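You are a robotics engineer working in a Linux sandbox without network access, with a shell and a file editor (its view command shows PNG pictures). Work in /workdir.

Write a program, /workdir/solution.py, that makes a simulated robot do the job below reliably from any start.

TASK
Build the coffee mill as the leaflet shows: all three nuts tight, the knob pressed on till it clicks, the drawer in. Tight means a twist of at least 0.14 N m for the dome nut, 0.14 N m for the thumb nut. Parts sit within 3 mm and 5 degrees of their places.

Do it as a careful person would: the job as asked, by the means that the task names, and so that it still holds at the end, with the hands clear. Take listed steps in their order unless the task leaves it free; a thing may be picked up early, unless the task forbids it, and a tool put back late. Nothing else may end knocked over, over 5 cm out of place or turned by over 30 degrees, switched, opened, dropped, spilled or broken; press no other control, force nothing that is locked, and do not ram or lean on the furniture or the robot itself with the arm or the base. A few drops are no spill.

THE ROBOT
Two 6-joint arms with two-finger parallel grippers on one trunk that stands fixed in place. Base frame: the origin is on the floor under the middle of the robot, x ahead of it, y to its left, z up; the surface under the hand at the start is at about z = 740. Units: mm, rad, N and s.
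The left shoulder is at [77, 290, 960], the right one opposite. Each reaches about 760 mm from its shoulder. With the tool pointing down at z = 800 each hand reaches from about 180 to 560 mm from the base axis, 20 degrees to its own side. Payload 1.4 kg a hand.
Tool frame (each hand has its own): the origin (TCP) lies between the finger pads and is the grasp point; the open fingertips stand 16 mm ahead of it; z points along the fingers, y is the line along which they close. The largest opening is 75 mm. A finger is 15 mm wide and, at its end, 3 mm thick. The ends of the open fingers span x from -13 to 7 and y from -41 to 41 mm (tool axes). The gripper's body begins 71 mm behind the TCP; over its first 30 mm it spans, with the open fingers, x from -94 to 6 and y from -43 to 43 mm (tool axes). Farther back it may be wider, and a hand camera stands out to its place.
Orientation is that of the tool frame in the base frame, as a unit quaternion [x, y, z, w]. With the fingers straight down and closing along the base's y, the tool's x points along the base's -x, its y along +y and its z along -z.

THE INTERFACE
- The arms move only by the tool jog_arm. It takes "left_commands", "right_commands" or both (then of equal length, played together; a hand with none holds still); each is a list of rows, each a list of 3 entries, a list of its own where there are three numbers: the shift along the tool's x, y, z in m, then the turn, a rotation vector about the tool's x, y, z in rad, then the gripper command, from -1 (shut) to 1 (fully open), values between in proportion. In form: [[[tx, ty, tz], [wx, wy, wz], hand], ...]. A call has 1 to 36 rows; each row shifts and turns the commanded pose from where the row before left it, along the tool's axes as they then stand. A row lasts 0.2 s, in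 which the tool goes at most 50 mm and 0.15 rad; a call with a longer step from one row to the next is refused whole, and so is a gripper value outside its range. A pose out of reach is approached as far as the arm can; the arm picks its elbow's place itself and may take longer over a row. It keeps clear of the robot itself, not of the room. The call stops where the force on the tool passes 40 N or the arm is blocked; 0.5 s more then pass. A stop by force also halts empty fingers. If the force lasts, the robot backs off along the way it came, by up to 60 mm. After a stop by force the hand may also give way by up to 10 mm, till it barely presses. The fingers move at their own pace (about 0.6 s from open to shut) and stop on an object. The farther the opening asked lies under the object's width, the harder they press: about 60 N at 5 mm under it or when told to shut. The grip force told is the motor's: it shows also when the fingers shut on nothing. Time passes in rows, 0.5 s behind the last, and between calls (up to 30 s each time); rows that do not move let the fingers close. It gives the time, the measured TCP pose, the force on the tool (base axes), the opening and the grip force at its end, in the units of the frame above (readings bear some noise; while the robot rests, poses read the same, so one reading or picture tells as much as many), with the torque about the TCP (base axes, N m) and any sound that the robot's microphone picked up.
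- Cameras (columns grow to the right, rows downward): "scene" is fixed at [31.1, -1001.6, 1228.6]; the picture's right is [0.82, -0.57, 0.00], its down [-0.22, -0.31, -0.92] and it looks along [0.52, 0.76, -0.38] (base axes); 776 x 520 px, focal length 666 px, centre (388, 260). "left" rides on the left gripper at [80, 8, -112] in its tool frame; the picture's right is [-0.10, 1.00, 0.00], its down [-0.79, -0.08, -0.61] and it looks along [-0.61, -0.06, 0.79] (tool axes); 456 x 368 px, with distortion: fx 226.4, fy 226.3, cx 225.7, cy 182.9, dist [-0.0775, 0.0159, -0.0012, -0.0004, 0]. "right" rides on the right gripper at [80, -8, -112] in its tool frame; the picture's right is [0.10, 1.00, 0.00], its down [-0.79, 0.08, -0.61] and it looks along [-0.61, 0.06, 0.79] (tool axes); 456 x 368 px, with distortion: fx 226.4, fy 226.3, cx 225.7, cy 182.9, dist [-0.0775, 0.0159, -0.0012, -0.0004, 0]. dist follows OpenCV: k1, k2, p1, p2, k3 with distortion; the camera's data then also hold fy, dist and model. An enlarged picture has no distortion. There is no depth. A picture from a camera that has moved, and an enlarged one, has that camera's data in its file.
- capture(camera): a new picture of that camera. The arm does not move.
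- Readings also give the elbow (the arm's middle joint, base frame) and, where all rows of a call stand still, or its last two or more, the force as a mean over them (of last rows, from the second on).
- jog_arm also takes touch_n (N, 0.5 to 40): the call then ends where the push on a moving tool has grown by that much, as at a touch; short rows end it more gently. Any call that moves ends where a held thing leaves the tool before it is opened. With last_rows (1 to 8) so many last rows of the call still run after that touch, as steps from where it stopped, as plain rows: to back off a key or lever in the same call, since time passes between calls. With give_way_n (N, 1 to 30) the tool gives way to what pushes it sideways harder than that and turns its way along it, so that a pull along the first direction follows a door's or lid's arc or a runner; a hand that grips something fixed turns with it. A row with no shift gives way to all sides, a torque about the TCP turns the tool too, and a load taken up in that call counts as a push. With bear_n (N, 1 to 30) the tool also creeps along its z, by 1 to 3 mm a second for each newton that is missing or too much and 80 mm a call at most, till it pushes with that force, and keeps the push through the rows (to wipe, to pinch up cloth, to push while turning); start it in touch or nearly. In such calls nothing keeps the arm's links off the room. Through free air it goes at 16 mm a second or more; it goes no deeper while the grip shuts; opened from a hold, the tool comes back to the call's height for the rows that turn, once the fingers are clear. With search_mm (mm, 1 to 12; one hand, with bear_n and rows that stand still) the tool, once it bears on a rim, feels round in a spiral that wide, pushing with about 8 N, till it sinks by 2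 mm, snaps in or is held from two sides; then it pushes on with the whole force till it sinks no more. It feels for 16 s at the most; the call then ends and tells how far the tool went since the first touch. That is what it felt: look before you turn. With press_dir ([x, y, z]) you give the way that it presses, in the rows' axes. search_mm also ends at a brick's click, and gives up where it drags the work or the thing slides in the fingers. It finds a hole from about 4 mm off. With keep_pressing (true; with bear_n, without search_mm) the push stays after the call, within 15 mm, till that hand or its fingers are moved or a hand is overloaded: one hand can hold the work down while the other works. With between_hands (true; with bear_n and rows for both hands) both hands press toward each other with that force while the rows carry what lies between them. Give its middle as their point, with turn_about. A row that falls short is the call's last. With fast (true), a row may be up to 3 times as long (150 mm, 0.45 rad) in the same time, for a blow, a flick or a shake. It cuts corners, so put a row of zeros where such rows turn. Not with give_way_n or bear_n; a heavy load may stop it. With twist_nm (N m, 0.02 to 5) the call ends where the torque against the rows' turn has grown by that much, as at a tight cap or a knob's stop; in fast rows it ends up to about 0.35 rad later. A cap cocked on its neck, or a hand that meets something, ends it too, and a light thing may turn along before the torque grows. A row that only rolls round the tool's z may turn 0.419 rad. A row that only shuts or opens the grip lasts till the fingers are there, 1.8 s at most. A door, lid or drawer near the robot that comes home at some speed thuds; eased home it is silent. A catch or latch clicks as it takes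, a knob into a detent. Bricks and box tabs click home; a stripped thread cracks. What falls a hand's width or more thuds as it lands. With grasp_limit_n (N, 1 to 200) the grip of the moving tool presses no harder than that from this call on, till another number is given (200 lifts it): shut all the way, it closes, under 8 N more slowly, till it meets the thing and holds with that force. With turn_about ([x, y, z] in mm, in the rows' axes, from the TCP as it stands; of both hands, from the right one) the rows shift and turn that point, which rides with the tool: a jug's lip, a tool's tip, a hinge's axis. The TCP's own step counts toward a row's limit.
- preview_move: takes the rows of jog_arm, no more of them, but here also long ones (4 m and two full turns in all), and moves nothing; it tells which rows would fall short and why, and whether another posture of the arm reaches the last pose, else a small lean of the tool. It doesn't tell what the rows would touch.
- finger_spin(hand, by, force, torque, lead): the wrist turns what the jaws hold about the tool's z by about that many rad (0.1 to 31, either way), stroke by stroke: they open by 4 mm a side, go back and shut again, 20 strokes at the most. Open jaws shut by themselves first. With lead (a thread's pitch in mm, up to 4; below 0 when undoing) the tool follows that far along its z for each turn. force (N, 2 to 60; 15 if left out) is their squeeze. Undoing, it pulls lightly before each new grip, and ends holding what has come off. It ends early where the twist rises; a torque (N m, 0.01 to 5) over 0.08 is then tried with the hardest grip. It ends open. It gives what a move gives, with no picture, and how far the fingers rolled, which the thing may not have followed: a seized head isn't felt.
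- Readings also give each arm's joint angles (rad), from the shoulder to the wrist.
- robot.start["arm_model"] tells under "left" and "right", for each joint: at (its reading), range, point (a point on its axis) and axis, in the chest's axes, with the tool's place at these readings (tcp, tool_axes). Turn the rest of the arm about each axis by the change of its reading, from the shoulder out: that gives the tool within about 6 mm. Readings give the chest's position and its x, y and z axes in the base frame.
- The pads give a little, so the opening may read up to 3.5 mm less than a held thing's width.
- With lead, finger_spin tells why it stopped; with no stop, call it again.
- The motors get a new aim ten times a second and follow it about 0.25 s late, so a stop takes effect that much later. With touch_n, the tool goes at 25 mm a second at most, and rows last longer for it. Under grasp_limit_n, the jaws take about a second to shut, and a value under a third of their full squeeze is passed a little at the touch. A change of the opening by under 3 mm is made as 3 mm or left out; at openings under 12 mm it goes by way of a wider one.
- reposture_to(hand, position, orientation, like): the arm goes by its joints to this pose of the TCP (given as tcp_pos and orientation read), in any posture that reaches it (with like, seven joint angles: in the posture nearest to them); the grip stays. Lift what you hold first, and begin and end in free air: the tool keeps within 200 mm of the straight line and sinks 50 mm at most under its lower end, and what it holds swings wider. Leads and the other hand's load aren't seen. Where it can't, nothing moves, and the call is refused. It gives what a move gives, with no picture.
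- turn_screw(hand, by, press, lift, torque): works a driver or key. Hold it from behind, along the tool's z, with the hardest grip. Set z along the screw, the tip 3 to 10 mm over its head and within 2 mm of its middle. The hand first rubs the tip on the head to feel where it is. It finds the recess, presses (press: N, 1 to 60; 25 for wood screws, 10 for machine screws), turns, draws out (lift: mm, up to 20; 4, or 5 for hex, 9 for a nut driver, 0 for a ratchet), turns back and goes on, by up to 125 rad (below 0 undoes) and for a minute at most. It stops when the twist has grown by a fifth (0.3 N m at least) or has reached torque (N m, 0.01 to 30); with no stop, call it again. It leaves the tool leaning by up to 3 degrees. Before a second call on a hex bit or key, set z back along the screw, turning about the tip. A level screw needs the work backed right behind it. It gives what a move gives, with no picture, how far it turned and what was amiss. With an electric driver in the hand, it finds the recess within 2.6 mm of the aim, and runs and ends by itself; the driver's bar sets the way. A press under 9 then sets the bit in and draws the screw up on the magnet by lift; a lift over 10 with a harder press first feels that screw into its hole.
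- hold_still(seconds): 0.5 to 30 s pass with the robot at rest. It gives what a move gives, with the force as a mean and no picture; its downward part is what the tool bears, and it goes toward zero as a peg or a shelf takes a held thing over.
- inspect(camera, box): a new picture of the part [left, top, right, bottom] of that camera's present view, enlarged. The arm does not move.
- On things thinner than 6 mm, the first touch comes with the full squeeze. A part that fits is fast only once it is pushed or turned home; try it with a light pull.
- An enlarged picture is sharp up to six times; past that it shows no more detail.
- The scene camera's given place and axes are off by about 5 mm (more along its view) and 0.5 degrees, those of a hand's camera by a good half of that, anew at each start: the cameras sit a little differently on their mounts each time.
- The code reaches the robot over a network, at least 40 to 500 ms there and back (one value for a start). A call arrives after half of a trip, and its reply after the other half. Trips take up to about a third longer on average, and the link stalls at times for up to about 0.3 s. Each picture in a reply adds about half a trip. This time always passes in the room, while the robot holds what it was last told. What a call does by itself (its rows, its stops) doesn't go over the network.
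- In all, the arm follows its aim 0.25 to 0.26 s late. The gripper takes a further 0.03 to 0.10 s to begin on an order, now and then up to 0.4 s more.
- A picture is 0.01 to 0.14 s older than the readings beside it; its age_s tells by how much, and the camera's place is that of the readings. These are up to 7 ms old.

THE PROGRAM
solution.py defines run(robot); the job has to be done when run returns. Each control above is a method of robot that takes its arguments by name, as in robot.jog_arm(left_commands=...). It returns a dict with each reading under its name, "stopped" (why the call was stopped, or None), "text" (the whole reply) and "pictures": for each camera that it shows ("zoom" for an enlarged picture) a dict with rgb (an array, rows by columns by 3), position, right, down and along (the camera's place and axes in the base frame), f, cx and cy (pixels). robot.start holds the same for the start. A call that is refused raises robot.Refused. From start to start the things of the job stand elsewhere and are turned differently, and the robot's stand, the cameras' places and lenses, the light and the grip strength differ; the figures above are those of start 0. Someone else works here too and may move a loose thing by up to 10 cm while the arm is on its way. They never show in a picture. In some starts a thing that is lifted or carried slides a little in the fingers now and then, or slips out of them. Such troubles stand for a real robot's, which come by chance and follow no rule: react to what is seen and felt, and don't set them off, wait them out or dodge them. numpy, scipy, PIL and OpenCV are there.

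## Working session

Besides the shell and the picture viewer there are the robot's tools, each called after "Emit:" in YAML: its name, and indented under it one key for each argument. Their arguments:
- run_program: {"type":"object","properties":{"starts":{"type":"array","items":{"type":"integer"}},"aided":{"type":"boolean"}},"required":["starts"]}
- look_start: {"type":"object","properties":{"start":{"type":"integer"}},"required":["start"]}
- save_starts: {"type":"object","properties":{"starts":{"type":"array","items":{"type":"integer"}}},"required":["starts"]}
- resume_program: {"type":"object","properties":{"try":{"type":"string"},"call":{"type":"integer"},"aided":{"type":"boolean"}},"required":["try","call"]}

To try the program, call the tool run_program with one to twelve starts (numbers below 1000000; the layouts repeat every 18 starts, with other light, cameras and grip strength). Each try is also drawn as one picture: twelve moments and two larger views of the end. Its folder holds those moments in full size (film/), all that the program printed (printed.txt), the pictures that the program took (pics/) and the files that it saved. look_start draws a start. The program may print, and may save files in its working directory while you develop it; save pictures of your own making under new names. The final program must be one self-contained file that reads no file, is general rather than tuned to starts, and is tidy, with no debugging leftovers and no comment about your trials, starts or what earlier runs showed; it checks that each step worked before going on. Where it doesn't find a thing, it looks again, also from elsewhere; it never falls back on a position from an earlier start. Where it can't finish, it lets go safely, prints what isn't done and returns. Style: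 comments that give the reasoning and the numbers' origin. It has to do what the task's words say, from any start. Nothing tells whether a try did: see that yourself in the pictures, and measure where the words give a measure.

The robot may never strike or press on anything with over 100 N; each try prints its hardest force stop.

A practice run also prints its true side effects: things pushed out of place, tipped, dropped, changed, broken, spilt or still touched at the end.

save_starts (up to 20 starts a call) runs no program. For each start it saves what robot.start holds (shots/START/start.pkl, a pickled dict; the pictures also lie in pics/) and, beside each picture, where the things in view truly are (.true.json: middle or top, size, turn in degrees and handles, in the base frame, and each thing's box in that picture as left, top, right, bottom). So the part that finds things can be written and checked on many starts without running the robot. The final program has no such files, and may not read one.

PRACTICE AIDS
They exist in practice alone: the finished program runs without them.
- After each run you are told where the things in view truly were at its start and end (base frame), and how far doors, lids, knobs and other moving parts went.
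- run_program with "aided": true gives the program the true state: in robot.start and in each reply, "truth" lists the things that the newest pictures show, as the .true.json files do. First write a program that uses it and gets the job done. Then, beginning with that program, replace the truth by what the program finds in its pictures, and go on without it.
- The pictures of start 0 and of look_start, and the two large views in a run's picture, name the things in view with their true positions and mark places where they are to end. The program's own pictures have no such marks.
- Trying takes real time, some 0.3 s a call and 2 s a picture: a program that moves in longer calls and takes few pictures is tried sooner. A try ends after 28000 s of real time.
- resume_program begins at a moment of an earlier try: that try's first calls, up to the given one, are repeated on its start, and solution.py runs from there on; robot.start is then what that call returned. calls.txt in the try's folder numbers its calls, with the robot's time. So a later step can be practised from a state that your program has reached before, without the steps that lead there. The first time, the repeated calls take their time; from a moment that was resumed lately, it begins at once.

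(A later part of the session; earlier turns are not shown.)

Emit:
run_program:
  starts: [54,55,57,59,60,62,68,69]
  aided: true

```text
start 54: the program ran to its end; ended at 1724 s after 1460 calls; force stops 0; side effects: cm hopper is still touched; picture: runs/046_start54/film.png
truly, at the start (base frame, mm): mill box middle [538.0, -79.0, 792.0], turned 91.0 degrees; burr spindle middle [494.0, 228.0, 749.0], turned 84.0 degrees; ring burr middle [378.0, -178.0, 756.0], turned -130.0 degrees; mill hopper middle [742.0, 231.0, 771.0], turned -108.0 degrees; hopper lid middle [589.0, 326.0, 748.0], turned -144.0 degrees; spacer sleeve middle [373.0, -48.0, 746.0], turned 115.0 degrees; grind setting ring middle [360.0, 52.0, 744.0], turned -106.0 degrees; mill crank middle [493.0, -565.0, 752.0], turned -64.0 degrees; grounds drawer middle [481.0, -337.0, 760.0], turned -61.0 degrees; thumb nut middle [490.0, 122.0, 746.0], turned 54.0 degrees; dome nut middle [629.0, -285.0, 749.0], turned -88.0 degrees; crank knob middle [323.0, -331.0, 753.0], turned -163.0 degrees
truly, at the end (base frame, mm): mill box middle [402.0, 122.0, 792.0], turned -165.0 degrees; burr spindle middle [402.0, 121.0, 858.0], turned -25.0 degrees; ring burr middle [403.0, 121.0, 825.0], turned -99.0 degrees; mill hopper middle [402.0, 121.0, 860.0], turned -120.0 degrees; hopper lid middle [589.0, 326.0, 748.0], turned -144.0 degrees; spacer sleeve middle [397.0, 265.0, 746.0], turned -155.0 degrees; grind setting ring middle [397.0, 475.0, 744.0], turned -46.0 degrees; mill crank middle [493.0, -565.0, 752.0], turned -64.0 degrees; grounds drawer middle [481.0, -337.0, 760.0], turned -61.0 degrees; thumb nut middle [364.0, 55.0, 842.0], turned -49.0 degrees; thumb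 nut middle [440.0, 188.0, 848.0], turned -37.0 degrees; dome nut middle [629.0, -285.0, 749.0], turned -88.0 degrees; crank knob middle [323.0, -331.0, 753.0], turned -163.0 degrees
Trying again: the thumb nut was not found.
Trying again: the thumb nut does not get tight.
Trying again: the left arm was stopped on its way (out of reach).
Trying again: the left arm was stopped on its way (out of reach).
Trying again: the left arm was stopped on its way (out of reach).
While drawing the hands back: the left arm was stopped on its way (out of reach).
While drawing the hands back: the right arm was stopped on its way (out of reach).

start 55: the program ran to its end; ended at 751 s after 404 calls; force stops 0; side effects: none; picture: runs/046_start55/film.png
truly, at the start (base frame, mm): mill box middle [564.0, 16.0, 792.0], turned 126.0 degrees; burr spindle middle [387.0, 232.0, 757.0], turned 174.0 degrees; ring burr middle [680.0, 296.0, 756.0], turned -148.0 degrees; mill hopper middle [507.0, 298.0, 771.0], turned 94.0 degrees; hopper lid middle [396.0, 307.0, 748.0], turned 93.0 degrees; spacer sleeve middle [337.0, 85.0, 746.0], turned -79.0 degrees; grind setting ring middle [404.0, 112.0, 744.0], turned -22.0 degrees; mill crank middle [377.0, -13.0, 752.0], turned -73.0 degrees; grounds drawer middle [580.0, -285.0, 760.0], turned 115.0 degrees; thumb nut middle [400.0, -155.0, 746.0], turned -82.0 degrees; thumb nut middle [298.0, -99.0, 746.0], turned -35.0 degrees; dome nut middle [323.0, 257.0, 749.0], turned 168.0 degrees; crank knob middle [418.0, -302.0, 753.0], turned -140.0 degrees
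truly, at the end (base frame, mm): mill box middle [373.0, 133.0, 792.0], turned -166.0 degrees; burr spindle middle [373.0, 133.0, 858.0], turned -26.0 degrees; ring burr middle [760.0, 344.0, 756.0], turned -30.0 degrees; mill hopper middle [507.0, 298.0, 771.0], turned 94.0 degrees; hopper lid middle [430.0, 352.0, 748.0], turned 92.0 degrees; spacer sleeve middle [426.0, 417.0, 746.0], turned -6.0 degrees; grind setting ring middle [333.0, 567.0, 744.0], turned -7.0 degrees; mill crank middle [573.0, 508.0, 752.0], turned 30.0 degrees; grounds drawer middle [580.0, -285.0, 760.0], turned 115.0 degrees; thumb nut middle [400.0, -155.0, 746.0], turned -82.0 degrees; thumb nut middle [298.0, -99.0, 746.0], turned -35.0 degrees; dome nut middle [323.0, 257.0, 749.0], turned 168.0 degrees; crank knob middle [418.0, -302.0, 753.0], turned -140.0 degrees
Trying again: the ring burr is not where it should be.
Trying again: no grasp was found for the ring burr.
Trying again: no grasp was found for the ring burr.
Trying again: no grasp was found for the ring burr.
Trying again: no grasp was found for the ring burr.

start 57: the program ran to its end; ended at 2865 s after 1771 calls; force stops 0; side effects: none; picture: runs/046_start57/film.png
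truly, at the start (base frame, mm): mill box middle [627.0, 1.0, 792.0], turned -88.0 degrees; burr spindle middle [415.0, 35.0, 749.0], turned -86.0 degrees; ring burr middle [532.0, 154.0, 756.0], turned 102.0 degrees; mill hopper middle [573.0, 309.0, 771.0], turned -140.0 degrees; hopper lid middle [406.0, 348.0, 748.0], turned 20.0 degrees; spacer sleeve middle [460.0, -94.0, 746.0], turned -104.0 degrees; grind setting ring middle [447.0, 160.0, 744.0], turned 13.0 degrees; mill crank middle [656.0, -220.0, 752.0], turned -133.0 degrees; grounds drawer middle [545.0, -437.0, 760.0], turned 40.0 degrees; thumb nut middle [459.0, -244.0, 746.0], turned -88.0 degrees; thumb nut middle [534.0, -142.0, 746.0], turned 110.0 degrees; dome nut middle [363.0, 158.0, 749.0], turned -70.0 degrees; crank knob middle [397.0, -347.0, 753.0], turned 81.0 degrees
truly, at the end (base frame, mm): mill box middle [396.0, 130.0, 792.0], turned -158.0 degrees; mill hopper middle [397.0, 130.0, 860.0], turned -114.0 degrees; hopper lid middle [396.0, 129.0, 881.0], turned -109.0 degrees; grind setting ring middle [396.0, 129.0, 908.0], turned 77.0 degrees; mill crank middle [399.0, 86.0, 915.0], turned -86.0 degrees; grounds drawer middle [545.0, -437.0, 760.0], turned 40.0 degrees; thumb nut middle [366.0, 60.0, 842.0], turned -123.0 degrees; thumb nut middle [427.0, 200.0, 842.0], turned -88.0 degrees; dome nut middle [355.0, 242.0, 749.0], turned -74.0 degrees; crank knob middle [397.0, -347.0, 753.0], turned 81.0 degrees
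Trying again: the hopper does not go in.
Trying again: the thumb nut is not where it should be.
Trying again: the fingers have missed the thumb nut.
Trying again: the dome nut was not found.
Trying again: the dome nut was not found.
Trying again: the dome nut was not found.
Trying again: the dome nut was not found.
Trying again: the dome nut was not found.

start 59: the program ran to its end; ended at 3514 s after 2481 calls; force stops 0; side effects: cm box on the floor; picture: runs/046_start59/film.png
truly, at the start (base frame, mm): mill box middle [617.0, -1.0, 792.0], turned -180.0 degrees; burr spindle middle [655.0, 116.0, 755.0], turned -49.0 degrees; ring burr middle [436.0, 88.0, 756.0], turned 151.0 degrees; mill hopper middle [547.0, 241.0, 771.0], turned -164.0 degrees; hopper lid middle [364.0, 291.0, 748.0], turned 32.0 degrees; spacer sleeve middle [402.0, 191.0, 746.0], turned -78.0 degrees; grind setting ring middle [395.0, -36.0, 744.0], turned -136.0 degrees; mill crank middle [329.0, -162.0, 752.0], turned 162.0 degrees; grounds drawer middle [563.0, -231.0, 760.0], turned 131.0 degrees; thumb nut middle [423.0, -150.0, 746.0], turned 77.0 degrees; thumb nut middle [328.0, -399.0, 746.0], turned 31.0 degrees; dome nut middle [306.0, -284.0, 749.0], turned 173.0 degrees; crank knob middle [434.0, -481.0, 753.0], turned -120.0 degrees
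truly, at the end (base frame, mm): grounds drawer middle [563.0, -231.0, 760.0], turned 131.0 degrees; crank knob middle [434.0, -481.0, 753.0], turned -120.0 degrees
Trying again: the setting ring has slipped out of the fingers.
Trying again: the box could not be brought within reach.
Trying again: the fingers have missed the dome nut.
Trying again: the right hand has missed the crank.
Trying again: the dome nut is not where it should be.
Trying again: the dome nut is not where it should be.
Trying again: the dome nut was not found.

start 60: the program ran to its end; ended at 2999 s after 1765 calls; force stops 0; side effects: none; picture: runs/046_start60/film.png
truly, at the start (base frame, mm): mill box middle [532.0, 50.0, 792.0], turned -92.0 degrees; burr spindle middle [316.0, 93.0, 749.0], turned -137.0 degrees; ring burr middle [715.0, 191.0, 756.0], turned 24.0 degrees; mill hopper middle [441.0, 495.0, 771.0], turned -122.0 degrees; hopper lid middle [494.0, 268.0, 748.0], turned 110.0 degrees; spacer sleeve middle [713.0, 261.0, 746.0], turned -63.0 degrees; grind setting ring middle [307.0, -98.0, 744.0], turned -16.0 degrees; mill crank middle [334.0, 147.0, 752.0], turned 161.0 degrees; grounds drawer middle [539.0, -320.0, 760.0], turned -75.0 degrees; thumb nut middle [595.0, -78.0, 746.0], turned -168.0 degrees; thumb nut middle [285.0, -24.0, 746.0], turned 53.0 degrees; dome nut middle [397.0, 1.0, 749.0], turned -4.0 degrees; crank knob middle [395.0, -75.0, 753.0], turned 52.0 degrees
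truly, at the end (base frame, mm): mill box middle [366.0, 126.0, 792.0], turned -163.0 degrees; ring burr middle [367.0, 125.0, 824.0], turned -29.0 degrees; mill hopper middle [366.0, 125.0, 860.0], turned -119.0 degrees; hopper lid middle [365.0, 126.0, 881.0], turned 82.0 degrees; spacer sleeve middle [366.0, 126.0, 897.0], turned -118.0 degrees; grind setting ring middle [366.0, 126.0, 907.0], turned -106.0 degrees; mill crank middle [333.0, 154.0, 920.0], turned 139.0 degrees; grounds drawer middle [539.0, -320.0, 760.0], turned -75.0 degrees; thumb nut middle [329.0, 58.0, 842.0], turned 115.0 degrees; dome nut middle [366.0, 126.0, 929.0], turned 10.0 degrees; crank knob middle [255.0, 113.0, 759.0], turned 61.0 degrees
Trying again: the crank has slipped out of the fingers.
Trying again: the knob does not sit right.
Trying again: the knob could not be picked up.
Trying again: the knob could not be picked up.
Trying again: the knob could not be picked up.
Trying again: the knob could not be picked up.

start 62: the program ran to its end; ended at 1239 s after 607 calls; force stops 0; side effects: none; picture: runs/046_start62/film.png
truly, at the start (base frame, mm): mill box middle [523.0, -102.0, 792.0], turned -94.0 degrees; burr spindle middle [677.0, 122.0, 749.0], turned -51.0 degrees; ring burr middle [318.0, -104.0, 756.0], turned 34.0 degrees; mill hopper middle [630.0, 299.0, 771.0], turned -81.0 degrees; hopper lid middle [506.0, 116.0, 748.0], turned -93.0 degrees; spacer sleeve middle [317.0, 21.0, 746.0], turned 52.0 degrees; grind setting ring middle [626.0, 24.0, 744.0], turned 127.0 degrees; mill crank middle [316.0, -266.0, 752.0], turned 75.0 degrees; grounds drawer middle [511.0, -454.0, 760.0], turned -61.0 degrees; thumb nut middle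 [424.0, 10.0, 746.0], turned -73.0 degrees; thumb nut middle [384.0, 120.0, 746.0], turned -173.0 degrees; dome nut middle [373.0, -227.0, 749.0], turned -163.0 degrees; crank knob middle [451.0, -263.0, 753.0], turned -8.0 degrees
truly, at the end (base frame, mm): mill box middle [370.0, 130.0, 792.0], turned -164.0 degrees; burr spindle middle [359.0, 164.0, 846.0], turned -5.0 degrees; ring burr middle [508.0, 241.0, 756.0], turned -165.0 degrees; mill hopper middle [630.0, 299.0, 771.0], turned -81.0 degrees; hopper lid middle [356.0, 481.0, 748.0], turned -123.0 degrees; spacer sleeve middle [418.0, 391.0, 746.0], turned 113.0 degrees; grind setting ring middle [626.0, 24.0, 744.0], turned 127.0 degrees; mill crank middle [316.0, -266.0, 752.0], turned 75.0 degrees; grounds drawer middle [511.0, -454.0, 760.0], turned -61.0 degrees; thumb nut middle [386.0, 333.0, 746.0], turned -133.0 degrees; dome nut middle [373.0, -227.0, 749.0], turned -163.0 degrees; crank knob middle [451.0, -263.0, 753.0], turned -8.0 degrees
Trying again: the ring burr has slipped out of the fingers.
Trying again: the ring burr was not found.
Trying again: the ring burr does not reach its seat.
Trying again: the ring burr does not come off the mill.
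Trying again: the ring burr does not go in.
Trying again: the ring burr does not go in.

start 68: the program ran to its end; ended at 1598 s after 804 calls; force stops 0; side effects: cm nut0 is still touched; picture: runs/046_start68/film.png
truly, at the start (base frame, mm): mill box middle [669.0, 71.0, 792.0], turned -83.0 degrees; burr spindle middle [488.0, 178.0, 749.0], turned 119.0 degrees; ring burr middle [464.0, 37.0, 756.0], turned 33.0 degrees; mill hopper middle [764.0, 335.0, 771.0], turned -33.0 degrees; hopper lid middle [387.0, 351.0, 748.0], turned -26.0 degrees; spacer sleeve middle [421.0, 262.0, 746.0], turned -163.0 degrees; grind setting ring middle [479.0, 309.0, 744.0], turned -85.0 degrees; mill crank middle [622.0, -372.0, 752.0], turned 96.0 degrees; grounds drawer middle [596.0, -187.0, 760.0], turned -91.0 degrees; thumb nut middle [390.0, 200.0, 746.0], turned -144.0 degrees; thumb nut middle [458.0, -112.0, 746.0], turned 169.0 degrees; dome nut middle [368.0, 255.0, 749.0], turned 99.0 degrees; crank knob middle [482.0, -422.0, 753.0], turned 96.0 degrees
truly, at the end (base frame, mm): mill box middle [419.0, 133.0, 792.0], turned -159.0 degrees; burr spindle middle [419.0, 132.0, 858.0], turned -5.0 degrees; ring burr middle [418.0, 133.0, 824.0], turned -52.0 degrees; mill hopper middle [419.0, 133.0, 860.0], turned -115.0 degrees; hopper lid middle [387.0, 351.0, 748.0], turned -26.0 degrees; spacer sleeve middle [421.0, 262.0, 746.0], turned -163.0 degrees; grind setting ring middle [479.0, 309.0, 744.0], turned -85.0 degrees; mill crank middle [622.0, -372.0, 752.0], turned 96.0 degrees; grounds drawer middle [596.0, -187.0, 760.0], turned -91.0 degrees; thumb nut middle [120.0, 565.0, 996.0], turned -81.0 degrees; thumb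 nut middle [388.0, 63.0, 842.0], turned 122.0 degrees; dome nut middle [368.0, 255.0, 749.0], turned 99.0 degrees; crank knob middle [482.0, -422.0, 753.0], turned 96.0 degrees
Trying again: the spindle has slipped out of the fingers.
Trying again: the hopper does not go in.
Trying again: the hopper is not where it should be.
Trying again: the right arm was stopped on its way (out of reach).
Trying again: the thumb nut has slipped out of the fingers.
Trying again: the right arm was stopped on its way (out of reach).
Trying again: the thumb nut does not come off the mill.
Trying again: the thumb nut does not come off the mill.
While drawing the hands back: the thumb nut does not come off the mill.

start 69: the program ran to its end; ended at 1154 s after 663 calls; force stops 0; side effects: none; picture: runs/046_start69/film.png
truly, at the start (base frame, mm): mill box middle [683.0, 60.0, 792.0], turned 84.0 degrees; burr spindle middle [397.0, 237.0, 749.0], turned -6.0 degrees; ring burr middle [568.0, 250.0, 756.0], turned -41.0 degrees; mill hopper middle [724.0, 357.0, 771.0], turned 18.0 degrees; hopper lid middle [534.0, 390.0, 748.0], turned 84.0 degrees; spacer sleeve middle [360.0, 145.0, 746.0], turned 9.0 degrees; grind setting ring middle [565.0, -14.0, 744.0], turned 105.0 degrees; mill crank middle [554.0, -382.0, 752.0], turned -73.0 degrees; grounds drawer middle [488.0, -198.0, 760.0], turned 103.0 degrees; thumb nut middle [417.0, 116.0, 746.0], turned -135.0 degrees; thumb nut middle [511.0, 69.0, 746.0], turned 138.0 degrees; dome nut middle [431.0, -329.0, 749.0], turned 98.0 degrees; crank knob middle [358.0, -385.0, 753.0], turned 175.0 degrees
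truly, at the end (base frame, mm): mill box middle [388.0, 120.0, 792.0], turned -165.0 degrees; burr spindle middle [408.0, 113.0, 859.0], turned -3.0 degrees; ring burr middle [389.0, 121.0, 830.0], turned 91.0 degrees; mill hopper middle [395.0, 581.0, 771.0], turned 53.0 degrees; hopper lid middle [534.0, 390.0, 748.0], turned 84.0 degrees; spacer sleeve middle [421.0, 393.0, 746.0], turned 52.0 degrees; grind setting ring middle [449.0, 455.0, 744.0], turned 121.0 degrees; mill crank middle [554.0, -382.0, 752.0], turned -73.0 degrees; grounds drawer middle [488.0, -198.0, 760.0], turned 103.0 degrees; dome nut middle [431.0, -329.0, 749.0], turned 98.0 degrees; crank knob middle [358.0, -385.0, 753.0], turned 175.0 degrees
Trying again: the thumb nut is not where it should be.
Trying again: the spindle does not go in.
Trying again: the ring burr has slipped out of the fingers.
Trying again: the hopper does not reach its seat.
Trying again: the hopper does not come off the mill.
Trying again: the hopper does not come off the mill.
Trying again: the hopper does not come off the mill.
Trying again: the hopper is not where it should be.
```

```bash
cd /workdir; tail -12 /tmp/mem.log; grep Mem /tmp/mem.log | awk '{print $3}' | sort -n | tail -1; for r in runs/046_*; do echo "#### $r"; grep -e '!!' -e '==' $r/out.txt | cut -c1-260; done
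```

```text
21:15:02
Mem:            3984         353        3650          13         209        3631
  RSS CMD
15348 /process_api --firecracker-init --addr 0.0.0.0:2024 --max-ws-buffer-size 32768 --block-local-c
21:17:02
Mem:            3984         669        2274          13        1290        3315
  RSS CMD
16076 /process_api --firecracker-init --addr 0.0.0.0:2024 --max-ws-buffer-size 32768 --block-local-c
2776
#### runs/046_start54
== checkpoint box: call 156 t=283.7 cpu=57
== checkpoint spindle: call 238 t=403.0 cpu=62
== checkpoint ring burr: call 295 t=476.2 cpu=65
== checkpoint hopper: call 366 t=559.1 cpu=69
== checkpoint first thumb nut: call 512 t=810.4 cpu=77
[512 810s] !! TROUBLE the thumb nut was not found @ <lambda>>set_thumb_nut>part | 
[1438 1700s] !! TROUBLE the thumb nut does not get tight @ <lambda>>set_thumb_nut>run_down | left hand out of reach, approached as far as the arm can: row 1 (row 1: the arm would meet the other arm; short by 2.0 mm and 0.122 rad)
[1443 1705s] !! TROUBLE the left arm was stopped on its way (out of reach) @ start_afresh>take_stock>survey>park>travel | left hand out of reach, approached as far as the arm can: row 1 (row 1: the arm would meet the other arm; short by 19.0 mm and 0.035 rad)
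[1448 1711s] !! TROUBLE the left arm was stopped on its way (out of reach) @ start_afresh>take_stock>survey>park>travel | left hand out of reach, approached as far as the arm can: row 1 (row 1: the arm would meet the other arm; short by 20.0 mm and 0.035 rad)
[1453 1717s] !! TROUBLE the left arm was stopped on its way (out of reach) @ start_afresh>take_stock>survey>park>travel | left hand out of reach, approached as far as the arm can: row 1 (row 1: the arm would meet the other arm; short by 19.0 mm and 0.035 rad)
!! GAVE UP second thumb nut
== end 1724.0
#### runs/046_start55
== checkpoint box: call 155 t=301.2 cpu=67
== checkpoint spindle: call 204 t=363.7 cpu=70
[224 396s] !! TROUBLE the ring burr is not where it should be @ set_burr>over_spindle>bring>fetch>pick>take>find_again | 
[273 481s] !! TROUBLE no grasp was found for the ring burr @ set_burr>over_spindle>bring>fetch | 
[316 568s] !! TROUBLE no grasp was found for the ring burr @ set_burr>over_spindle>bring>fetch | 
[359 650s] !! TROUBLE no grasp was found for the ring burr @ set_burr>over_spindle>bring>fetch | 
[402 735s] !! TROUBLE no grasp was found for the ring burr @ set_burr>over_spindle>bring>fetch | 
!! GAVE UP ring burr
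== end 750.8
#### runs/046_start57
== checkpoint box: call 142 t=282.4 cpu=64
== checkpoint spindle: call 213 t=374.6 cpu=68
== checkpoint ring burr: call 273 t=458.0 cpu=71
[360 593s] !! TROUBLE the hopper does not go in @ set_hopper>enter | 
== checkpoint hopper: call 491 t=812.9 cpu=100
== checkpoint first thumb nut: call 647 t=1114.6 cpu=109
[651 1128s] !! TROUBLE the thumb nut is not where it should be @ <lambda>>set_thumb_nut>bring>fetch>pick>take>find_again | 
[1230 1908s] !! TROUBLE the fingers have missed the thumb nut @ <lambda>>set_thumb_nut>run_down | stopped in row 3 (left hand): the held thing left the tool; the commanded pose is now the measured one
== checkpoint second thumb nut: call 1345 t=2130.4 cpu=165
== checkpoint lid: call 1401 t=2206.8 cpu=169
== checkpoint sleeve: call 1459 t=2284.4 cpu=173
== checkpoint setting ring: call 1511 t=2354.1 cpu=177
== checkpoint crank: call 1605 t=2498.4 cpu=184
[1605 2498s] !! TROUBLE the dome nut was not found @ set_dome_nut>part | 
[1647 2580s] !! TROUBLE the dome nut was not found @ set_dome_nut>part | 
[1687 2666s] !! TROUBLE the dome nut was not found @ set_dome_nut>part | 
[1725 2750s] !! TROUBLE the dome nut was not found @ set_dome_nut>part | 
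[1769 2848s] !! TROUBLE the dome nut was not found @ set_dome_nut>part | 
!! GAVE UP dome nut
== end 2865.2
#### runs/046_start59
[63 132s] !! TROUBLE the setting ring has slipped out of the fingers @ set_box>move_aside>put_down>go>travel>carry | stopped in row 7 (left hand): the held thing left the tool; the commanded pose is now the measured one
[383 626s] !! TROUBLE the box could not be brought within reach @ set_box | 
== checkpoint box: call 478 t=801.4 cpu=128
== checkpoint spindle: call 547 t=896.6 cpu=134
== checkpoint ring burr: call 587 t=963.8 cpu=137
== checkpoint hopper: call 697 t=1099.5 cpu=141
== checkpoint first thumb nut: call 844 t=1366.3 cpu=151
== checkpoint second thumb nut: call 1882 t=2517.9 cpu=173
== checkpoint lid: call 1940 t=2593.3 cpu=178
== checkpoint sleeve: call 1989 t=2654.9 cpu=181
== checkpoint setting ring: call 2041 t=2718.1 cpu=184
== checkpoint crank: call 2095 t=2789.6 cpu=188
[2248 3057s] !! TROUBLE the fingers have missed the dome nut @ set_dome_nut>run_down | 
[2322 3198s] !! TROUBLE the right hand has missed the crank @ set_dome_nut>hold_crank | 
[2379 3312s] !! TROUBLE the dome nut is not where it should be @ set_dome_nut>return_to_nut>take>find_again | 
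[2434 3418s] !! TROUBLE the dome nut is not where it should be @ set_dome_nut>return_to_nut>take>find_again | 
[2479 3498s] !! TROUBLE the dome nut was not found @ set_dome_nut>part | 
!! GAVE UP dome nut
== end 3514.4
#### runs/046_start60
== checkpoint box: call 135 t=268.9 cpu=59
== checkpoint spindle: call 192 t=346.6 cpu=63
== checkpoint ring burr: call 278 t=465.7 cpu=67
== checkpoint hopper: call 353 t=564.0 cpu=71
== checkpoint first thumb nut: call 519 t=882.5 cpu=80
== checkpoint second thumb nut: call 803 t=1317.6 cpu=91
== checkpoint lid: call 851 t=1386.6 cpu=96
== checkpoint sleeve: call 921 t=1479.4 cpu=100
== checkpoint setting ring: call 976 t=1549.7 cpu=103
[999 1591s] !! TROUBLE the crank has slipped out of the fingers @ set_crank>over_spindle>bring>go>travel>carry | heard: thud | stopped in row 10 (left hand): the held thing left the tool; the commanded pose is now the measured one
== checkpoint crank: call 1121 t=1791.3 cpu=128
== checkpoint dome nut: call 1257 t=2069.5 cpu=139
[1330 2166s] !! TROUBLE the knob does not sit right @ set_knob>leave | 
[1444 2387s] !! TROUBLE the knob could not be picked up @ set_knob>bring>fetch | 
[1547 2575s] !! TROUBLE the knob could not be picked up @ set_knob>bring>fetch | 
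[1653 2783s] !! TROUBLE the knob could not be picked up @ set_knob>bring>fetch | 
[1762 2991s] !! TROUBLE the knob could not be picked up @ set_knob>bring>fetch | 
!! GAVE UP knob
== end 2998.6
#### runs/046_start62
[122 252s] !! TROUBLE the ring burr has slipped out of the fingers @ set_box>move_aside>put_down>go>travel>carry | stopped in row 11 (left hand): the held thing left the tool; the commanded pose is now the measured one
== checkpoint box: call 209 t=456.2 cpu=84
== checkpoint spindle: call 277 t=577.4 cpu=92
[277 577s] !! TROUBLE the ring burr was not found @ set_burr>over_spindle>part | 
[361 736s] !! TROUBLE the ring burr does not reach its seat @ set_burr>set_home | 
[365 747s] !! TROUBLE the ring burr does not come off the mill @ start_afresh>let_go>lay_down>lift_off | 
[492 999s] !! TROUBLE the ring burr does not go in @ set_burr>enter | 
[594 1207s] !! TROUBLE the ring burr does not go in @ set_burr>enter | 
!! GAVE UP ring burr
== end 1239.2
#### runs/046_start68
[104 222s] !! TROUBLE the spindle has slipped out of the fingers @ set_box>move_aside>put_down>go>travel>carry | stopped in row 8 (left hand): the held thing left the tool; the commanded pose is now the measured one
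== checkpoint box: call 189 t=407.3 cpu=82
== checkpoint spindle: call 259 t=521.7 cpu=87
== checkpoint ring burr: call 303 t=599.5 cpu=91
[390 742s] !! TROUBLE the hopper does not go in @ set_hopper>enter | 
[446 873s] !! TROUBLE the hopper is not where it should be @ set_hopper>over_spindle>bring>fetch>pick>take>find_again | 
== checkpoint hopper: call 547 t=1058.0 cpu=139
== checkpoint first thumb nut: call 717 t=1391.1 cpu=148
[730 1429s] !! TROUBLE the right arm was stopped on its way (out of reach) @ <lambda>>set_thumb_nut>bring>watch>travel | 
[733 1444s] !! TROUBLE the thumb nut has slipped out of the fingers @ start_afresh>let_go>lay_down>put_down>go>travel>carry | stopped in row 25 (left hand): the held thing left the tool; the commanded pose is now the measured one
[788 1567s] !! TROUBLE the right arm was stopped on its way (out of reach) @ <lambda>>set_thumb_nut>bring>watch>travel | 
[792 1571s] !! TROUBLE the thumb nut does not come off the mill @ start_afresh>let_go>lay_down>lift_off | left hand out of reach, approached as far as the arm can: row 1 (row 1: the arm would meet the other arm; short by 25.0 mm and 0.035 rad)
[796 1575s] !! TROUBLE the thumb nut does not come off the mill @ start_afresh>let_go>lay_down>lift_off | left hand out of reach, approached as far as the arm can: row 1 (row 1: the arm would meet the other arm; short by 25.0 mm and 0.035 rad)
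!! GAVE UP second thumb nut
== end 1597.5
#### runs/046_start69
[109 213s] !! TROUBLE the thumb nut is not where it should be @ set_box>move_aside>pick>take>find_again | 
== checkpoint box: call 237 t=453.9 cpu=76
[310 568s] !! TROUBLE the spindle does not go in @ set_spindle>enter | 
== checkpoint spindle: call 428 t=767.3 cpu=107
[440 788s] !! TROUBLE the ring burr has slipped out of the fingers @ set_burr>over_spindle>bring>fetch>pick>slide>carry | stopped in row 6 (left hand): the held thing left the tool; the commanded pose is now the measured one
== checkpoint ring burr: call 546 t=971.5 cpu=128
[627 1080s] !! TROUBLE the hopper does not reach its seat @ set_hopper>set_home | 
[631 1089s] !! TROUBLE the hopper does not come off the mill @ start_afresh>let_go>lay_down>lift_off | 
[635 1096s] !! TROUBLE the hopper does not come off the mill @ start_afresh>let_go>lay_down>lift_off | 
[641 1107s] !! TROUBLE the hopper does not come off the mill @ start_afresh>let_go>lay_down>lift_off | 
[660 1146s] !! TROUBLE the hopper is not where it should be @ start_afresh>let_go>lay_down>put_down>find_again | 
!! GAVE UP hopper
== end 1153.5
```

```bash
cd /workdir && cat src/30_arm.py
```

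```text
# ---------------------------------------------------------------------------------------------
# The arms
# ---------------------------------------------------------------------------------------------

class Chain:
    """An arm's kinematics as the robot tells them: a turning base, three joints that bend in one
    plane, a wrist that swings sideways, and the roll."""

    JOINTS = [0, 1, 3, 4, 5, 6]     # the third of the seven listed joints is locked

    def __init__(self, start, side):
        model = start["arm_model"][side]
        chest = np.array(start["chest position"])
        self.zero = np.array(model["at"])[self.JOINTS]
        self.low, self.high = np.array(model["range"])[self.JOINTS].T
        self.pivots = np.array(model["point"])[self.JOINTS] + chest
        self.axes = unit(np.array(model["axis"])[self.JOINTS])
        self.tool = pose(model["tcp"] + chest,
                         Rotation.from_matrix(np.transpose(model["tool_axes"])).as_matrix())
        self.twists = np.zeros((6, 4, 4))
        self.twists[:, :3, :3] = np.cross(np.eye(3), self.axes[:, None])
        self.twists[:, :3, 3] = np.cross(self.pivots, self.axes)
        self.base = self.pivots[0]
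        self.sense = np.sign(self.axes[0, 2])       # which way the base joint counts
        along = np.linalg.lstsq(np.c_[self.axes[5], -self.axes[4]],
                                self.pivots[4] - self.pivots[5], rcond=None)[0][0]
        self.wrist = apply(inv(self.tool), self.pivots[5] + along * self.axes[5])  # last two meet
        self.shoulder = np.array([norm((self.pivots[1] - self.base)[:2]), self.pivots[1, 2]])
        self.lengths = norm(np.diff([*self.pivots[1:4], apply(self.tool, self.wrist)], axis=0))
        self.origin = np.zeros(6)
        self.origin = self.zero - self.solve(self.tool)

    def links(self, q):
        """How the base and each link have moved (7 poses), for one set of angles or an array."""
        angles = (q - self.zero)[..., None, None]
        steps = (np.eye(4) + np.sin(angles) * self.twists
                 + (1 - np.cos(angles)) * (self.twists @ self.twists))
        links = [np.broadcast_to(np.eye(4), steps[..., 0, :, :].shape)]
        for j in range(6):
            links.append(links[-1] @ steps[..., j, :, :])
        return np.stack(links, -3)

    def frames(self, q):
        """The tool's pose, and each joint's axis and pivot."""
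        links = self.links(q)
        R, t = links[..., :6, :3, :3], links[..., :6, :3, 3]
        return (links[..., 6, :, :] @ self.tool, np.einsum("...ij,...j->...i", R, self.axes),
                np.einsum("...ij,...j->...i", R, self.pivots) + t)

    def forward(self, q):
        return self.links(q)[..., 6, :, :] @ self.tool

    def jacobian(self, q):
        T, axes, pivots = self.frames(q)
        return lever(axes, pivots, T[:3, 3])

    def solve(self, T):
        """Joint angles, elbow up, for a pose or an array of poses; NaN where out of reach."""
        wrist = T[..., :3, :3] @ self.wrist + T[..., :3, 3]
        flat = wrist[..., :2] - self.base[:2]
        yaw = np.arctan2(flat[..., 1], flat[..., 0])
        out = np.stack([np.cos(yaw), np.sin(yaw), 0 * yaw], -1)
        left = np.cross(EZ, out)
        x, z = T[..., :3, 0], T[..., :3, 2]
        lean = np.arctan2(np.sum(z * out, -1), -z[..., 2])
        swing = np.arcsin(np.clip(np.sum(z * left, -1), -1, 1))
        back = -out * np.cos(lean)[..., None] - EZ * np.sin(lean)[..., None]
        roll = np.arctan2(np.sum(np.cross(back, x) * z, -1), np.sum(back * x, -1))
        upper, fore, last = self.lengths
        r = norm(flat) - self.shoulder[0] - last * np.sin(lean)
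        h = wrist[..., 2] - self.shoulder[1] + last * np.cos(lean)
        span = np.hypot(r, h)
        with np.errstate(invalid="ignore"):
            bend = np.arccos((span ** 2 - upper ** 2 - fore ** 2) / (2 * upper * fore))
        stoop = np.arctan2(r, h) - np.arctan2(fore * np.sin(bend), upper + fore * np.cos(bend))
        return self.origin + np.stack([self.sense * yaw, stoop, bend, np.pi - lean - stoop - bend,
                                       -self.sense * swing, self.sense * roll], -1)

    def margin(self, q):
        """How far the joints are from their stops. With the elbow within 0.38 rad of straight, the
        hand wanders by centimetres from its readings, so that counts as a stop."""
        room = np.minimum(q - self.low, self.high - q)
        room[..., 2] = np.minimum(room[..., 2], q[..., 2] - self.origin[2] - 0.38)
        room[..., 1] = np.minimum(room[..., 1], q[..., 1] + 0.65)      # or the hand meets the shoulder
        return np.nan_to_num(room.min(-1), nan=-1.0)


class Drift:
    """Learns how the hand's true pose differs from its readings: a Gaussian process over joint
    offsets, sag, backlash and a crooked base, with a smooth rest. The sizes of these terms were
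    measured with the hand cameras."""

    OFFSETS = np.array([0.003, 0.01, 0.003, 0.04, 0.03, 0.04])      # rad
    SAG = np.array([0, 0.0016, 0, 0.025, 0.026, 0])                 # rad per N m of a 1 kg hand
    BACKLASH = np.array([0.0023, 0.0008, 0, 0.0002, 0.0003, 0.0012])
    REST = np.diag(np.square([0.35] * 3 + [0.001] * 3))
    NOISE = np.diag(np.square([0.2] * 3 + [0.0007] * 3))

    def __init__(self, chain):
        self.chain = chain
        self.samples = []
        self.weights = None

    def features(self, q, slack):
        """The usual error of the tool's pose, and its change for one sigma of each unknown."""
        T, axes, pivots = self.chain.frames(q)
        tcp = T[:3, 3]
        J = lever(axes, pivots, tcp)
        torques = np.sum(axes * np.cross(apply(T, (-40, 0, -120)) - pivots, -9.81e-3 * EZ), -1)
        usual = torques * self.SAG - slack * self.BACKLASH
        return J @ usual, np.hstack([
            J * self.OFFSETS, J * torques * self.SAG / 3, J * slack * (self.BACKLASH / 4 + 0.0003),
            np.eye(6)[:, :3] * [10, 2.5, 2.5], lever(np.eye(3), pivots[0], tcp) * [0.004, 0.017, 0.008],
            lever(T[:3, :3].T, tcp, tcp) * 0.004, np.vstack([T[:3, :3], np.zeros((3, 3))]) * 0.4])

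    def nearness(self, a, b):
        return np.exp(-np.sum((a[:, None] - b[None]) ** 2, -1) / (2 * 0.35 ** 2))

    def covariance(self, qs, features):
        stacked = np.vstack(features)
        return (stacked @ stacked.T + np.kron(self.nearness(qs, qs), self.REST)
                + np.kron(np.eye(len(qs)), self.NOISE))

    def learn(self, q, slack, error, covariance):
        usual, features = self.features(q, slack)
        self.samples.append((q, features, error - usual, covariance))
        if len(self.samples) > 50:          # keep the wide-ranging first ones and the latest
            del self.samples[12]
        qs, features, errors, covariances = zip(*self.samples)
        self.qs = np.array(qs)
        gains = np.linalg.solve(self.covariance(self.qs, features) + block_diag(*covariances),
                                np.concatenate(errors))
        self.weights = np.vstack(features).T @ gains
        self.rests = gains.reshape(-1, 6) @ self.REST

    def error(self, q, slack):
        usual, features = self.features(q, slack)
        if self.weights is None:
            return usual
        return usual + features @ self.weights + self.nearness(q[None], self.qs)[0] @ self.rests


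class Arm:
    """One arm, moved to true poses in spite of its soft joints.

    Each joint sticks until its command is a friction band ahead of it. So commands are led by that
    band in the direction each joint has to go. The robot takes only relative rows, so the command
    it holds is tracked here, and corrected, like the band, by how far the joints really went.
    The joints' figures were measured by moving them to and fro, with and without a load."""

    BAND = np.array([0.006, 0.021, 0.017, 0.014, 0.015, 0.017])     # rad, typical lag of each joint
    SCATTER = np.array([0.003, 0.006, 0.006, 0.004, 0.003, 0.004])  # rad, from stick and slip
    STIFFNESS = np.array([80, 80, 70, 10, 10, 10]) * 1000.0         # N mm per rad
    PULSE = np.array([1.0, 1.0, 1.0, 1.7, 1.7, 1.7])    # extra height of a pulse for each rad to go
    OPEN = 75.0
    load_point = np.zeros(3)        # where the load acts, in the tool's frame

    def __init__(self, robot, side):
        self.robot, self.side = robot, side
        self.chain = Chain(robot.start, side)
        self.drift = Drift(self.chain)
        self.slack = np.zeros(6)        # the side each joint's backlash is on, -1 to 1
        self.opening = self.OPEN        # as commanded, in mm
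        self.read(robot.start)
        self.command = self.q.copy()
        self.lift = np.zeros(6)         # what is added to the command to bear the load
        self.band = self.BAND.copy()
        self.breakaway = 1.2 * np.c_[self.BAND, self.BAND]          # backwards, forwards
        self.doubt = np.array([np.diag([b / 2, b / 6]) ** 2 for b in self.BAND])    # command, band
        self.mount = inv(self.told) @ View(robot.start["pictures"][side]).given     # of the camera
        self.bias = np.zeros(6)         # what the last picture adds to the drift, here and now
        self.held = None                # the thing in the fingers
        self.hold = None                # its pose in the tool's frame
        self.grasp = None               # how it was taken
        self.gripped = 0.0              # the opening when the fingers had closed on it
        self.load = 0.0                 # N that the arm bears, or below 0 presses down with

    def read(self, reply):
        def value(name):
            return reply[f"{self.side}_{name}"]

        self.reply = reply
        self.q = np.array(value("joint angles"))[Chain.JOINTS]
        told = pose(value("tcp_pos"), Rotation.from_quat(value("orientation")).as_matrix())
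        # Angles and pose are both rounded, so each counts by the size of its steps.
        scale = 1 / np.array([0.15] * 3 + [0.002] * 3)
        self.q += np.linalg.lstsq(
            np.vstack([self.chain.jacobian(self.q) * scale[:, None], np.eye(6) / 0.002]),
            np.r_[change_between(self.chain.forward(self.q), told) * scale, np.zeros(6)], None)[0]
        self.told = self.chain.forward(self.q)
        self.width = value("grip_width")
        self.force, self.torque = np.array(value("wrist_force")), np.array(value("wrist_torque"))

    @property
    def T(self):
        """The tool's true pose."""
        return self.true_pose(self.q)

    def true_pose(self, q):
        return nudged(self.chain.forward(q), self.drift.error(q, self.slack) + self.bias)

    def angles(self, T, margin=0.02):
        """The joint readings at which the tool truly stands at T."""
        q = self.chain.solve(T)
        if np.isnan(q).any():
            q = self.chain.solve(shifted(T, 15 * unit(self.chain.pivots[1] - T[:3, 3])))
        for _ in range(3):
            if np.isnan(q).any():
                break
            q = q + np.linalg.solve(self.chain.jacobian(q), change_between(self.true_pose(q), T))
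        if self.chain.margin(q) < margin:
            raise Trouble(f"a pose is out of the {self.side} arm's reach")
        return q

    def reaches(self, T):
        """Whether the tool truly gets to T, with something to spare for a correction."""
        try:
            self.angles(T, 0.06)
        except Trouble:
            return False
        return True

    def body(self, q):
        """The links and the hand, roughly."""
        T, _, pivots = self.chain.frames(q)
        links = [np.vstack(pivots[k:k + 2, None] + block(52, 52, 52)) for k in (1, 2, 3)]
        hand = [apply(T, corners) for corners in gripper(self.OPEN, True).solids]
        return Shape(*[("black", corners) for corners in links + hand])

    def levers(self, q, point):
        """How a point of the tool, given in its frame, moves with each joint (3 x 6)."""
        T, axes, pivots = self.chain.frames(q)
        return lever(axes, pivots, apply(T, point))[:3]

    def lift_at(self, q):
        return self.load * self.levers(q, self.load_point)[2] / self.STIFFNESS

    def lost_track(self):
        """After a stop the command is only known to be nearby."""
        self.command, self.lift = self.q.copy(), np.zeros(6)
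        self.doubt[:, 0, 0] = (1.5 * self.BAND) ** 2
        self.doubt[:, 0, 1] = self.doubt[:, 1, 0] = 0

    def rows(self, commands, pace):
        """Rows through the joint commands, split where a step would be over the limits."""
        q = self.command + self.lift
        rows, at = [], self.chain.forward(q)
        grip = float(np.clip(2 * self.opening / self.OPEN - 1, -1, 1))
        for goal in commands:
            whole = inv(at) @ self.chain.forward(goal)
            count = int(max(norm(whole[:3, 3]) / 45, norm(rotvec(whole[:3, :3])) / 0.135) / pace) + 1
            for part in np.linspace(q, goal, count + 1)[1:]:
                to = self.chain.forward(part)
                step = inv(at) @ to
                rows.append([(step[:3, 3] / 1000).tolist(), rotvec(step[:3, :3]).tolist(), grip])
                at = to
            q = goal
        return rows

    def play(self, commands, free=True, surely=False, **options):
        """Command the joints through a list of angles; gives why the robot stopped, or None.

        With free, the arm should touch nothing, so its lag tells of the command and the band.
        With surely, it is so far from all things that even an unlikely lag is believed."""
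        lifts = np.array([self.lift_at(q) for q in commands])
        commands = np.clip(commands + lifts, self.chain.low + 0.002, self.chain.high - 0.002) - lifts
        rows, start = self.rows(commands + lifts, 3 if options.get("fast") else 1), self.q
        for first in range(0, len(rows), 36):
            self.read(self.robot.jog_arm(**{f"{self.side}_commands": rows[first:first + 36]},
                                         **options))
            if self.reply["stopped"]:
                break
        expected, way = start, np.zeros(6)
        for command in commands:
            step = np.clip(expected, command - self.band, command + self.band) - expected
            expected, way = expected + step, np.where(step != 0, np.sign(step), way)
        moved = self.q - start
        far = np.abs(commands - start).max(0) > 2.5 * self.band + 0.01
        self.slack = np.where(far, way, np.clip(self.slack + moved / 0.0015, -1, 1))
        self.lift = lifts[-1]
        if self.reply["stopped"] or "out of reach" in self.reply["text"]:
            self.lost_track()
            return self.reply["stopped"] or "out of reach"
        self.doubt[:, 0, 0] += (0.002 * np.abs(commands[-1] - self.command).max()) ** 2 + 0.0004 ** 2
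        self.command = commands[-1].copy()
        if free:
            self.learn_lag(commands, expected, way, moved, surely)
        return None

    def learn_lag(self, commands, expected, way, moved, surely):
        """A Kalman filter for each joint on its command and its band."""
        for j in range(6):
            sign = way[j] or (np.sign(moved[j]) if abs(moved[j]) > 0.003 else 0)
            if not sign:
                continue
            if not way[j]:          # it slipped although its command seemed inside the band
                expected[j] = sign * ((sign * commands[:, j]).max() - self.band[j])
            h, P, surprise = np.array([1.0, -sign]), self.doubt[j], self.q[j] - expected[j]
            if surprise ** 2 > 4 ** 2 * (h @ P @ h + self.SCATTER[j] ** 2):
                if not surely:
                    continue
                P = P + np.diag([surprise ** 2, 0])
            gain = P @ h / (h @ P @ h + self.SCATTER[j] ** 2)
            correction = gain * surprise
            self.command[j] += correction[0]
            self.band[j] = np.clip(self.band[j] + correction[1], *self.BAND[j] * np.array([0.5, 1.6]))
            self.doubt[j] = P - np.outer(gain, h @ P) + np.diag([0, (self.BAND[j] / 80) ** 2])

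    def bear(self, load):
        """Take up a weight, or below 0 press down, by degrees: at once it would count as blocked."""
        for self.load in np.linspace(self.load, load, int(abs(load - self.load) / 3) + 2)[1:]:
            stopped = self.play([self.command], False)
        return stopped

    def push(self, force):
        """Press down with a force and let up again, all in one call; gives whether it clicked."""
        extra = -force * self.levers(self.q, self.load_point)[2] / self.STIFFNESS
        self.play([self.command + part * extra for part in
                   (0.2, 0.4, 0.6, 0.75, 0.9, 1, 1, 1, 1, 0.75, 0.5, 0.25, 0)], False)
        return any(sound in self.reply["text"] for sound in ("click", "snap"))

    def led(self, path):
        """The commands that drag the joints along a path."""
        path = np.array(path)
        ahead = path[np.minimum(np.arange(len(path)) + 1, len(path) - 1)]
        behind = np.vstack([self.q, self.q, path])[:len(path)]
        return path + self.band * np.clip((ahead - behind) / 0.002, -1, 1)

    def follow(self, path, **options):
        """Go along a path of joint angles, one a row, then ease the joints so they don't creep."""
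        commands = self.led(path)
        rest = path[-1] + 0.2 * (commands[-1] - path[-1])
        return self.play([*commands, commands[-1], commands[-1], rest], **options)

    def line_to(self, T, speed):
        """Joint angles along a straight line to T, at a speed in mm/s."""
        start = self.T
        change = change_between(start, T)
        count = int(max(norm(change[:3]), 200 * norm(change[3:])) / (0.2 * speed)) + 1
        return [self.angles(nudged(start, change * (i + 1) / count), 0.0) for i in range(count)]

    def arc_to(self, start, centre, angle, step, lead=0.0):
        """Joint angles for turning from the pose start about a vertical axis, as on a thread."""
        parts = gently(int(abs(angle) / step) + 3)
        return [self.angles(pose(centre + EZ * lead * angle * part / (2 * np.pi), rot(EZ * angle * part))
                            @ shifted(start, -centre), 0.0) for part in parts]

    def sweep_to(self, stations, pace=1.0):
        """Joint angles through the stations, gently started and ended."""
        stations = np.array([self.q, *stations])
        fine = np.vstack([self.q] + [np.linspace(a, b, 9)[1:]
                                     for a, b in zip(stations, stations[1:])])
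        poses = self.chain.forward(fine)
        changes = np.array([change_between(a, b) for a, b in zip(poses, poses[1:])])
        # In rows, at a little under the 50 mm and 0.15 rad that a row may take.
        cost = np.r_[0, np.cumsum(np.maximum(norm(changes[:, :3]) / 42,
                                             norm(changes[:, 3:]) / 0.125) + 1e-6)] / pace
        at = gently(int(cost[-1]) + 3) * cost[-1]
        return np.transpose([np.interp(at, cost, column) for column in fine.T])

    def nudge(self, steps):
        """Move joints by a few mrad. Pulled steadily, a joint breaks loose with a jump of about
        10 mrad; a short pulse past its breakaway lag moves it less."""
        way = np.sign(steps) * (np.abs(steps) > 0.0008)
        index, start = (np.arange(6), (way > 0).astype(int)), self.q
        peak = start + way * (self.breakaway[index] + self.PULSE * np.abs(steps))
        self.play([np.where(way, peak, self.command), np.where(way, start + steps, self.command)], False)
        short = way * (steps - (self.q - start))
        stuck = short > 0.7 * np.abs(steps)
        self.breakaway[index] += np.where(stuck, 0.003, np.clip(0.6 * self.PULSE * short, -0.005, 0.003))
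        self.breakaway = np.clip(self.breakaway, 0.3 * self.BAND[:, None], 2.5 * self.BAND[:, None])

    def steps_to(self, point, target):
        """The steps of shoulder and wrist that take a point of the tool to a target nearby."""
        steps, joints = np.zeros(6), [1, 3, 4]
        steps[joints] = np.linalg.solve(self.levers(self.q, point)[:, joints],
                                        target - apply(self.T, point))
        return steps

    def inch(self, T, point, turn):
        """One nudge towards T: with all joints if the tool is askew by about turn, else with three."""
        askew = norm(change_between(self.T, T)[3:]) > 0.85 * turn
        self.nudge(self.angles(T) - self.q if askew else self.steps_to(point, apply(T, point)))

    def settle(self, T, within=1.2, point=(0, 0, 0), turn=0.018, tries=8):
        """Bring the tool to T, until the given point of it is within so many mm."""
        for _ in range(tries):
            miss = norm(apply(T, point) - apply(self.T, point))
            if miss < within and norm(change_between(self.T, T)[3:]) < turn:
                return True
            if miss > 6:
                self.follow([self.angles(T)], free=False)
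                if norm(apply(T, point) - apply(self.T, point)) > 12:       # something is in the way
                    break
            else:
                self.inch(T, point, turn)
        return False

    def creep(self, T, point, turn=0.025, way=-EZ):
        """Bring the tool to T in small steps that keep the given point of it in line with the way."""
        least, stuck = np.inf, 0
        for _ in range(40):
            miss = apply(T, point) - apply(self.T, point)
            left = miss @ way
            if left < 0.5:
                return True
            if left < least - 0.3:
                least, stuck, breakaway = left, 0, self.breakaway.copy()
            if stuck == 5:
                break
            step = np.interp(norm(miss - left * way), [0.4, 1.2], [2.0, 0.7]) + 0.4 * stuck
            self.inch(shifted(T, -max(left - step, 0) * way), point, turn)
            stuck += 1
        self.breakaway = breakaway          # it wasn't friction that held the joints
        return False
```

```bash
cd /workdir && for r in runs/046_*; do echo "$r pics $(ls $r/pics | grep -c png) $(ls -l --time-style=+%T $r/ck_* $r/log.pkl | awk '{print $6, $7}' | sed 's/runs.*ck_//; s/runs.*log/log/; s/.pkl//' | cut -c1-13| tr '\n' ' ')"; done; grep Mem /tmp/mem.log | awk '{printf "%s ", $3}'; nproc; pkill -f 'sleep 120'; pkill -f mem.log
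```

```text
runs/046_start54 pics 225 19:25:33 0156 19:28:04 0238 19:29:55 0295 19:32:28 0366 19:40:34 0512 20:09:59 log 
runs/046_start55 pics 172 19:25:21 0155 19:26:48 0204 19:36:04 log 
runs/046_start57 pics 453 19:25:23 0142 19:27:23 0213 19:29:27 0273 19:39:29 0491 19:48:28 0647 20:25:24 1345 20:27:41 1401 20:30:12 1459 20:32:23 1511 20:36:15 1605 20:44:54 log 
runs/046_start59 pics 499 19:36:57 0478 19:39:36 0547 19:41:16 0587 19:45:17 0697 19:54:54 0844 20:42:43 1882 20:45:10 1940 20:46:46 1989 20:48:39 2041 20:50:29 2095 21:13:55 log 
runs/046_start60 pics 509 19:25:03 0135 19:26:41 0192 19:29:27 0278 19:32:12 0353 19:41:30 0519 19:57:53 0803 20:00:16 0851 20:03:05 0921 20:05:29 0976 20:12:07 1121 20:27:08 1257 20:47:53 log 
runs/046_start62 pics 204 19:28:24 0209 19:31:16 0277 19:47:56 log 
runs/046_start68 pics 258 19:27:37 0189 19:30:26 0259 19:32:43 0303 19:44:56 0547 19:57:12 0717 20:02:43 log 
runs/046_start69 pics 199 19:29:17 0237 19:36:57 0428 19:41:37 0546 19:47:11 log 
345 597 873 2214 2761 2699 2697 2743 2745 2738 2755 2776 2491 2477 2486 2503 2516 2518 1897 1886 1886 1889 1891 1897 1897 1607 1609 1607 1613 1337 1337 1321 1324 1327 1333 1311 1309 1310 1319 1312 1319 1318 1324 1326 1322 1342 1028 1019 722 717 714 718 715 697 687 684 686 687 683 690 690 353 669 2
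```

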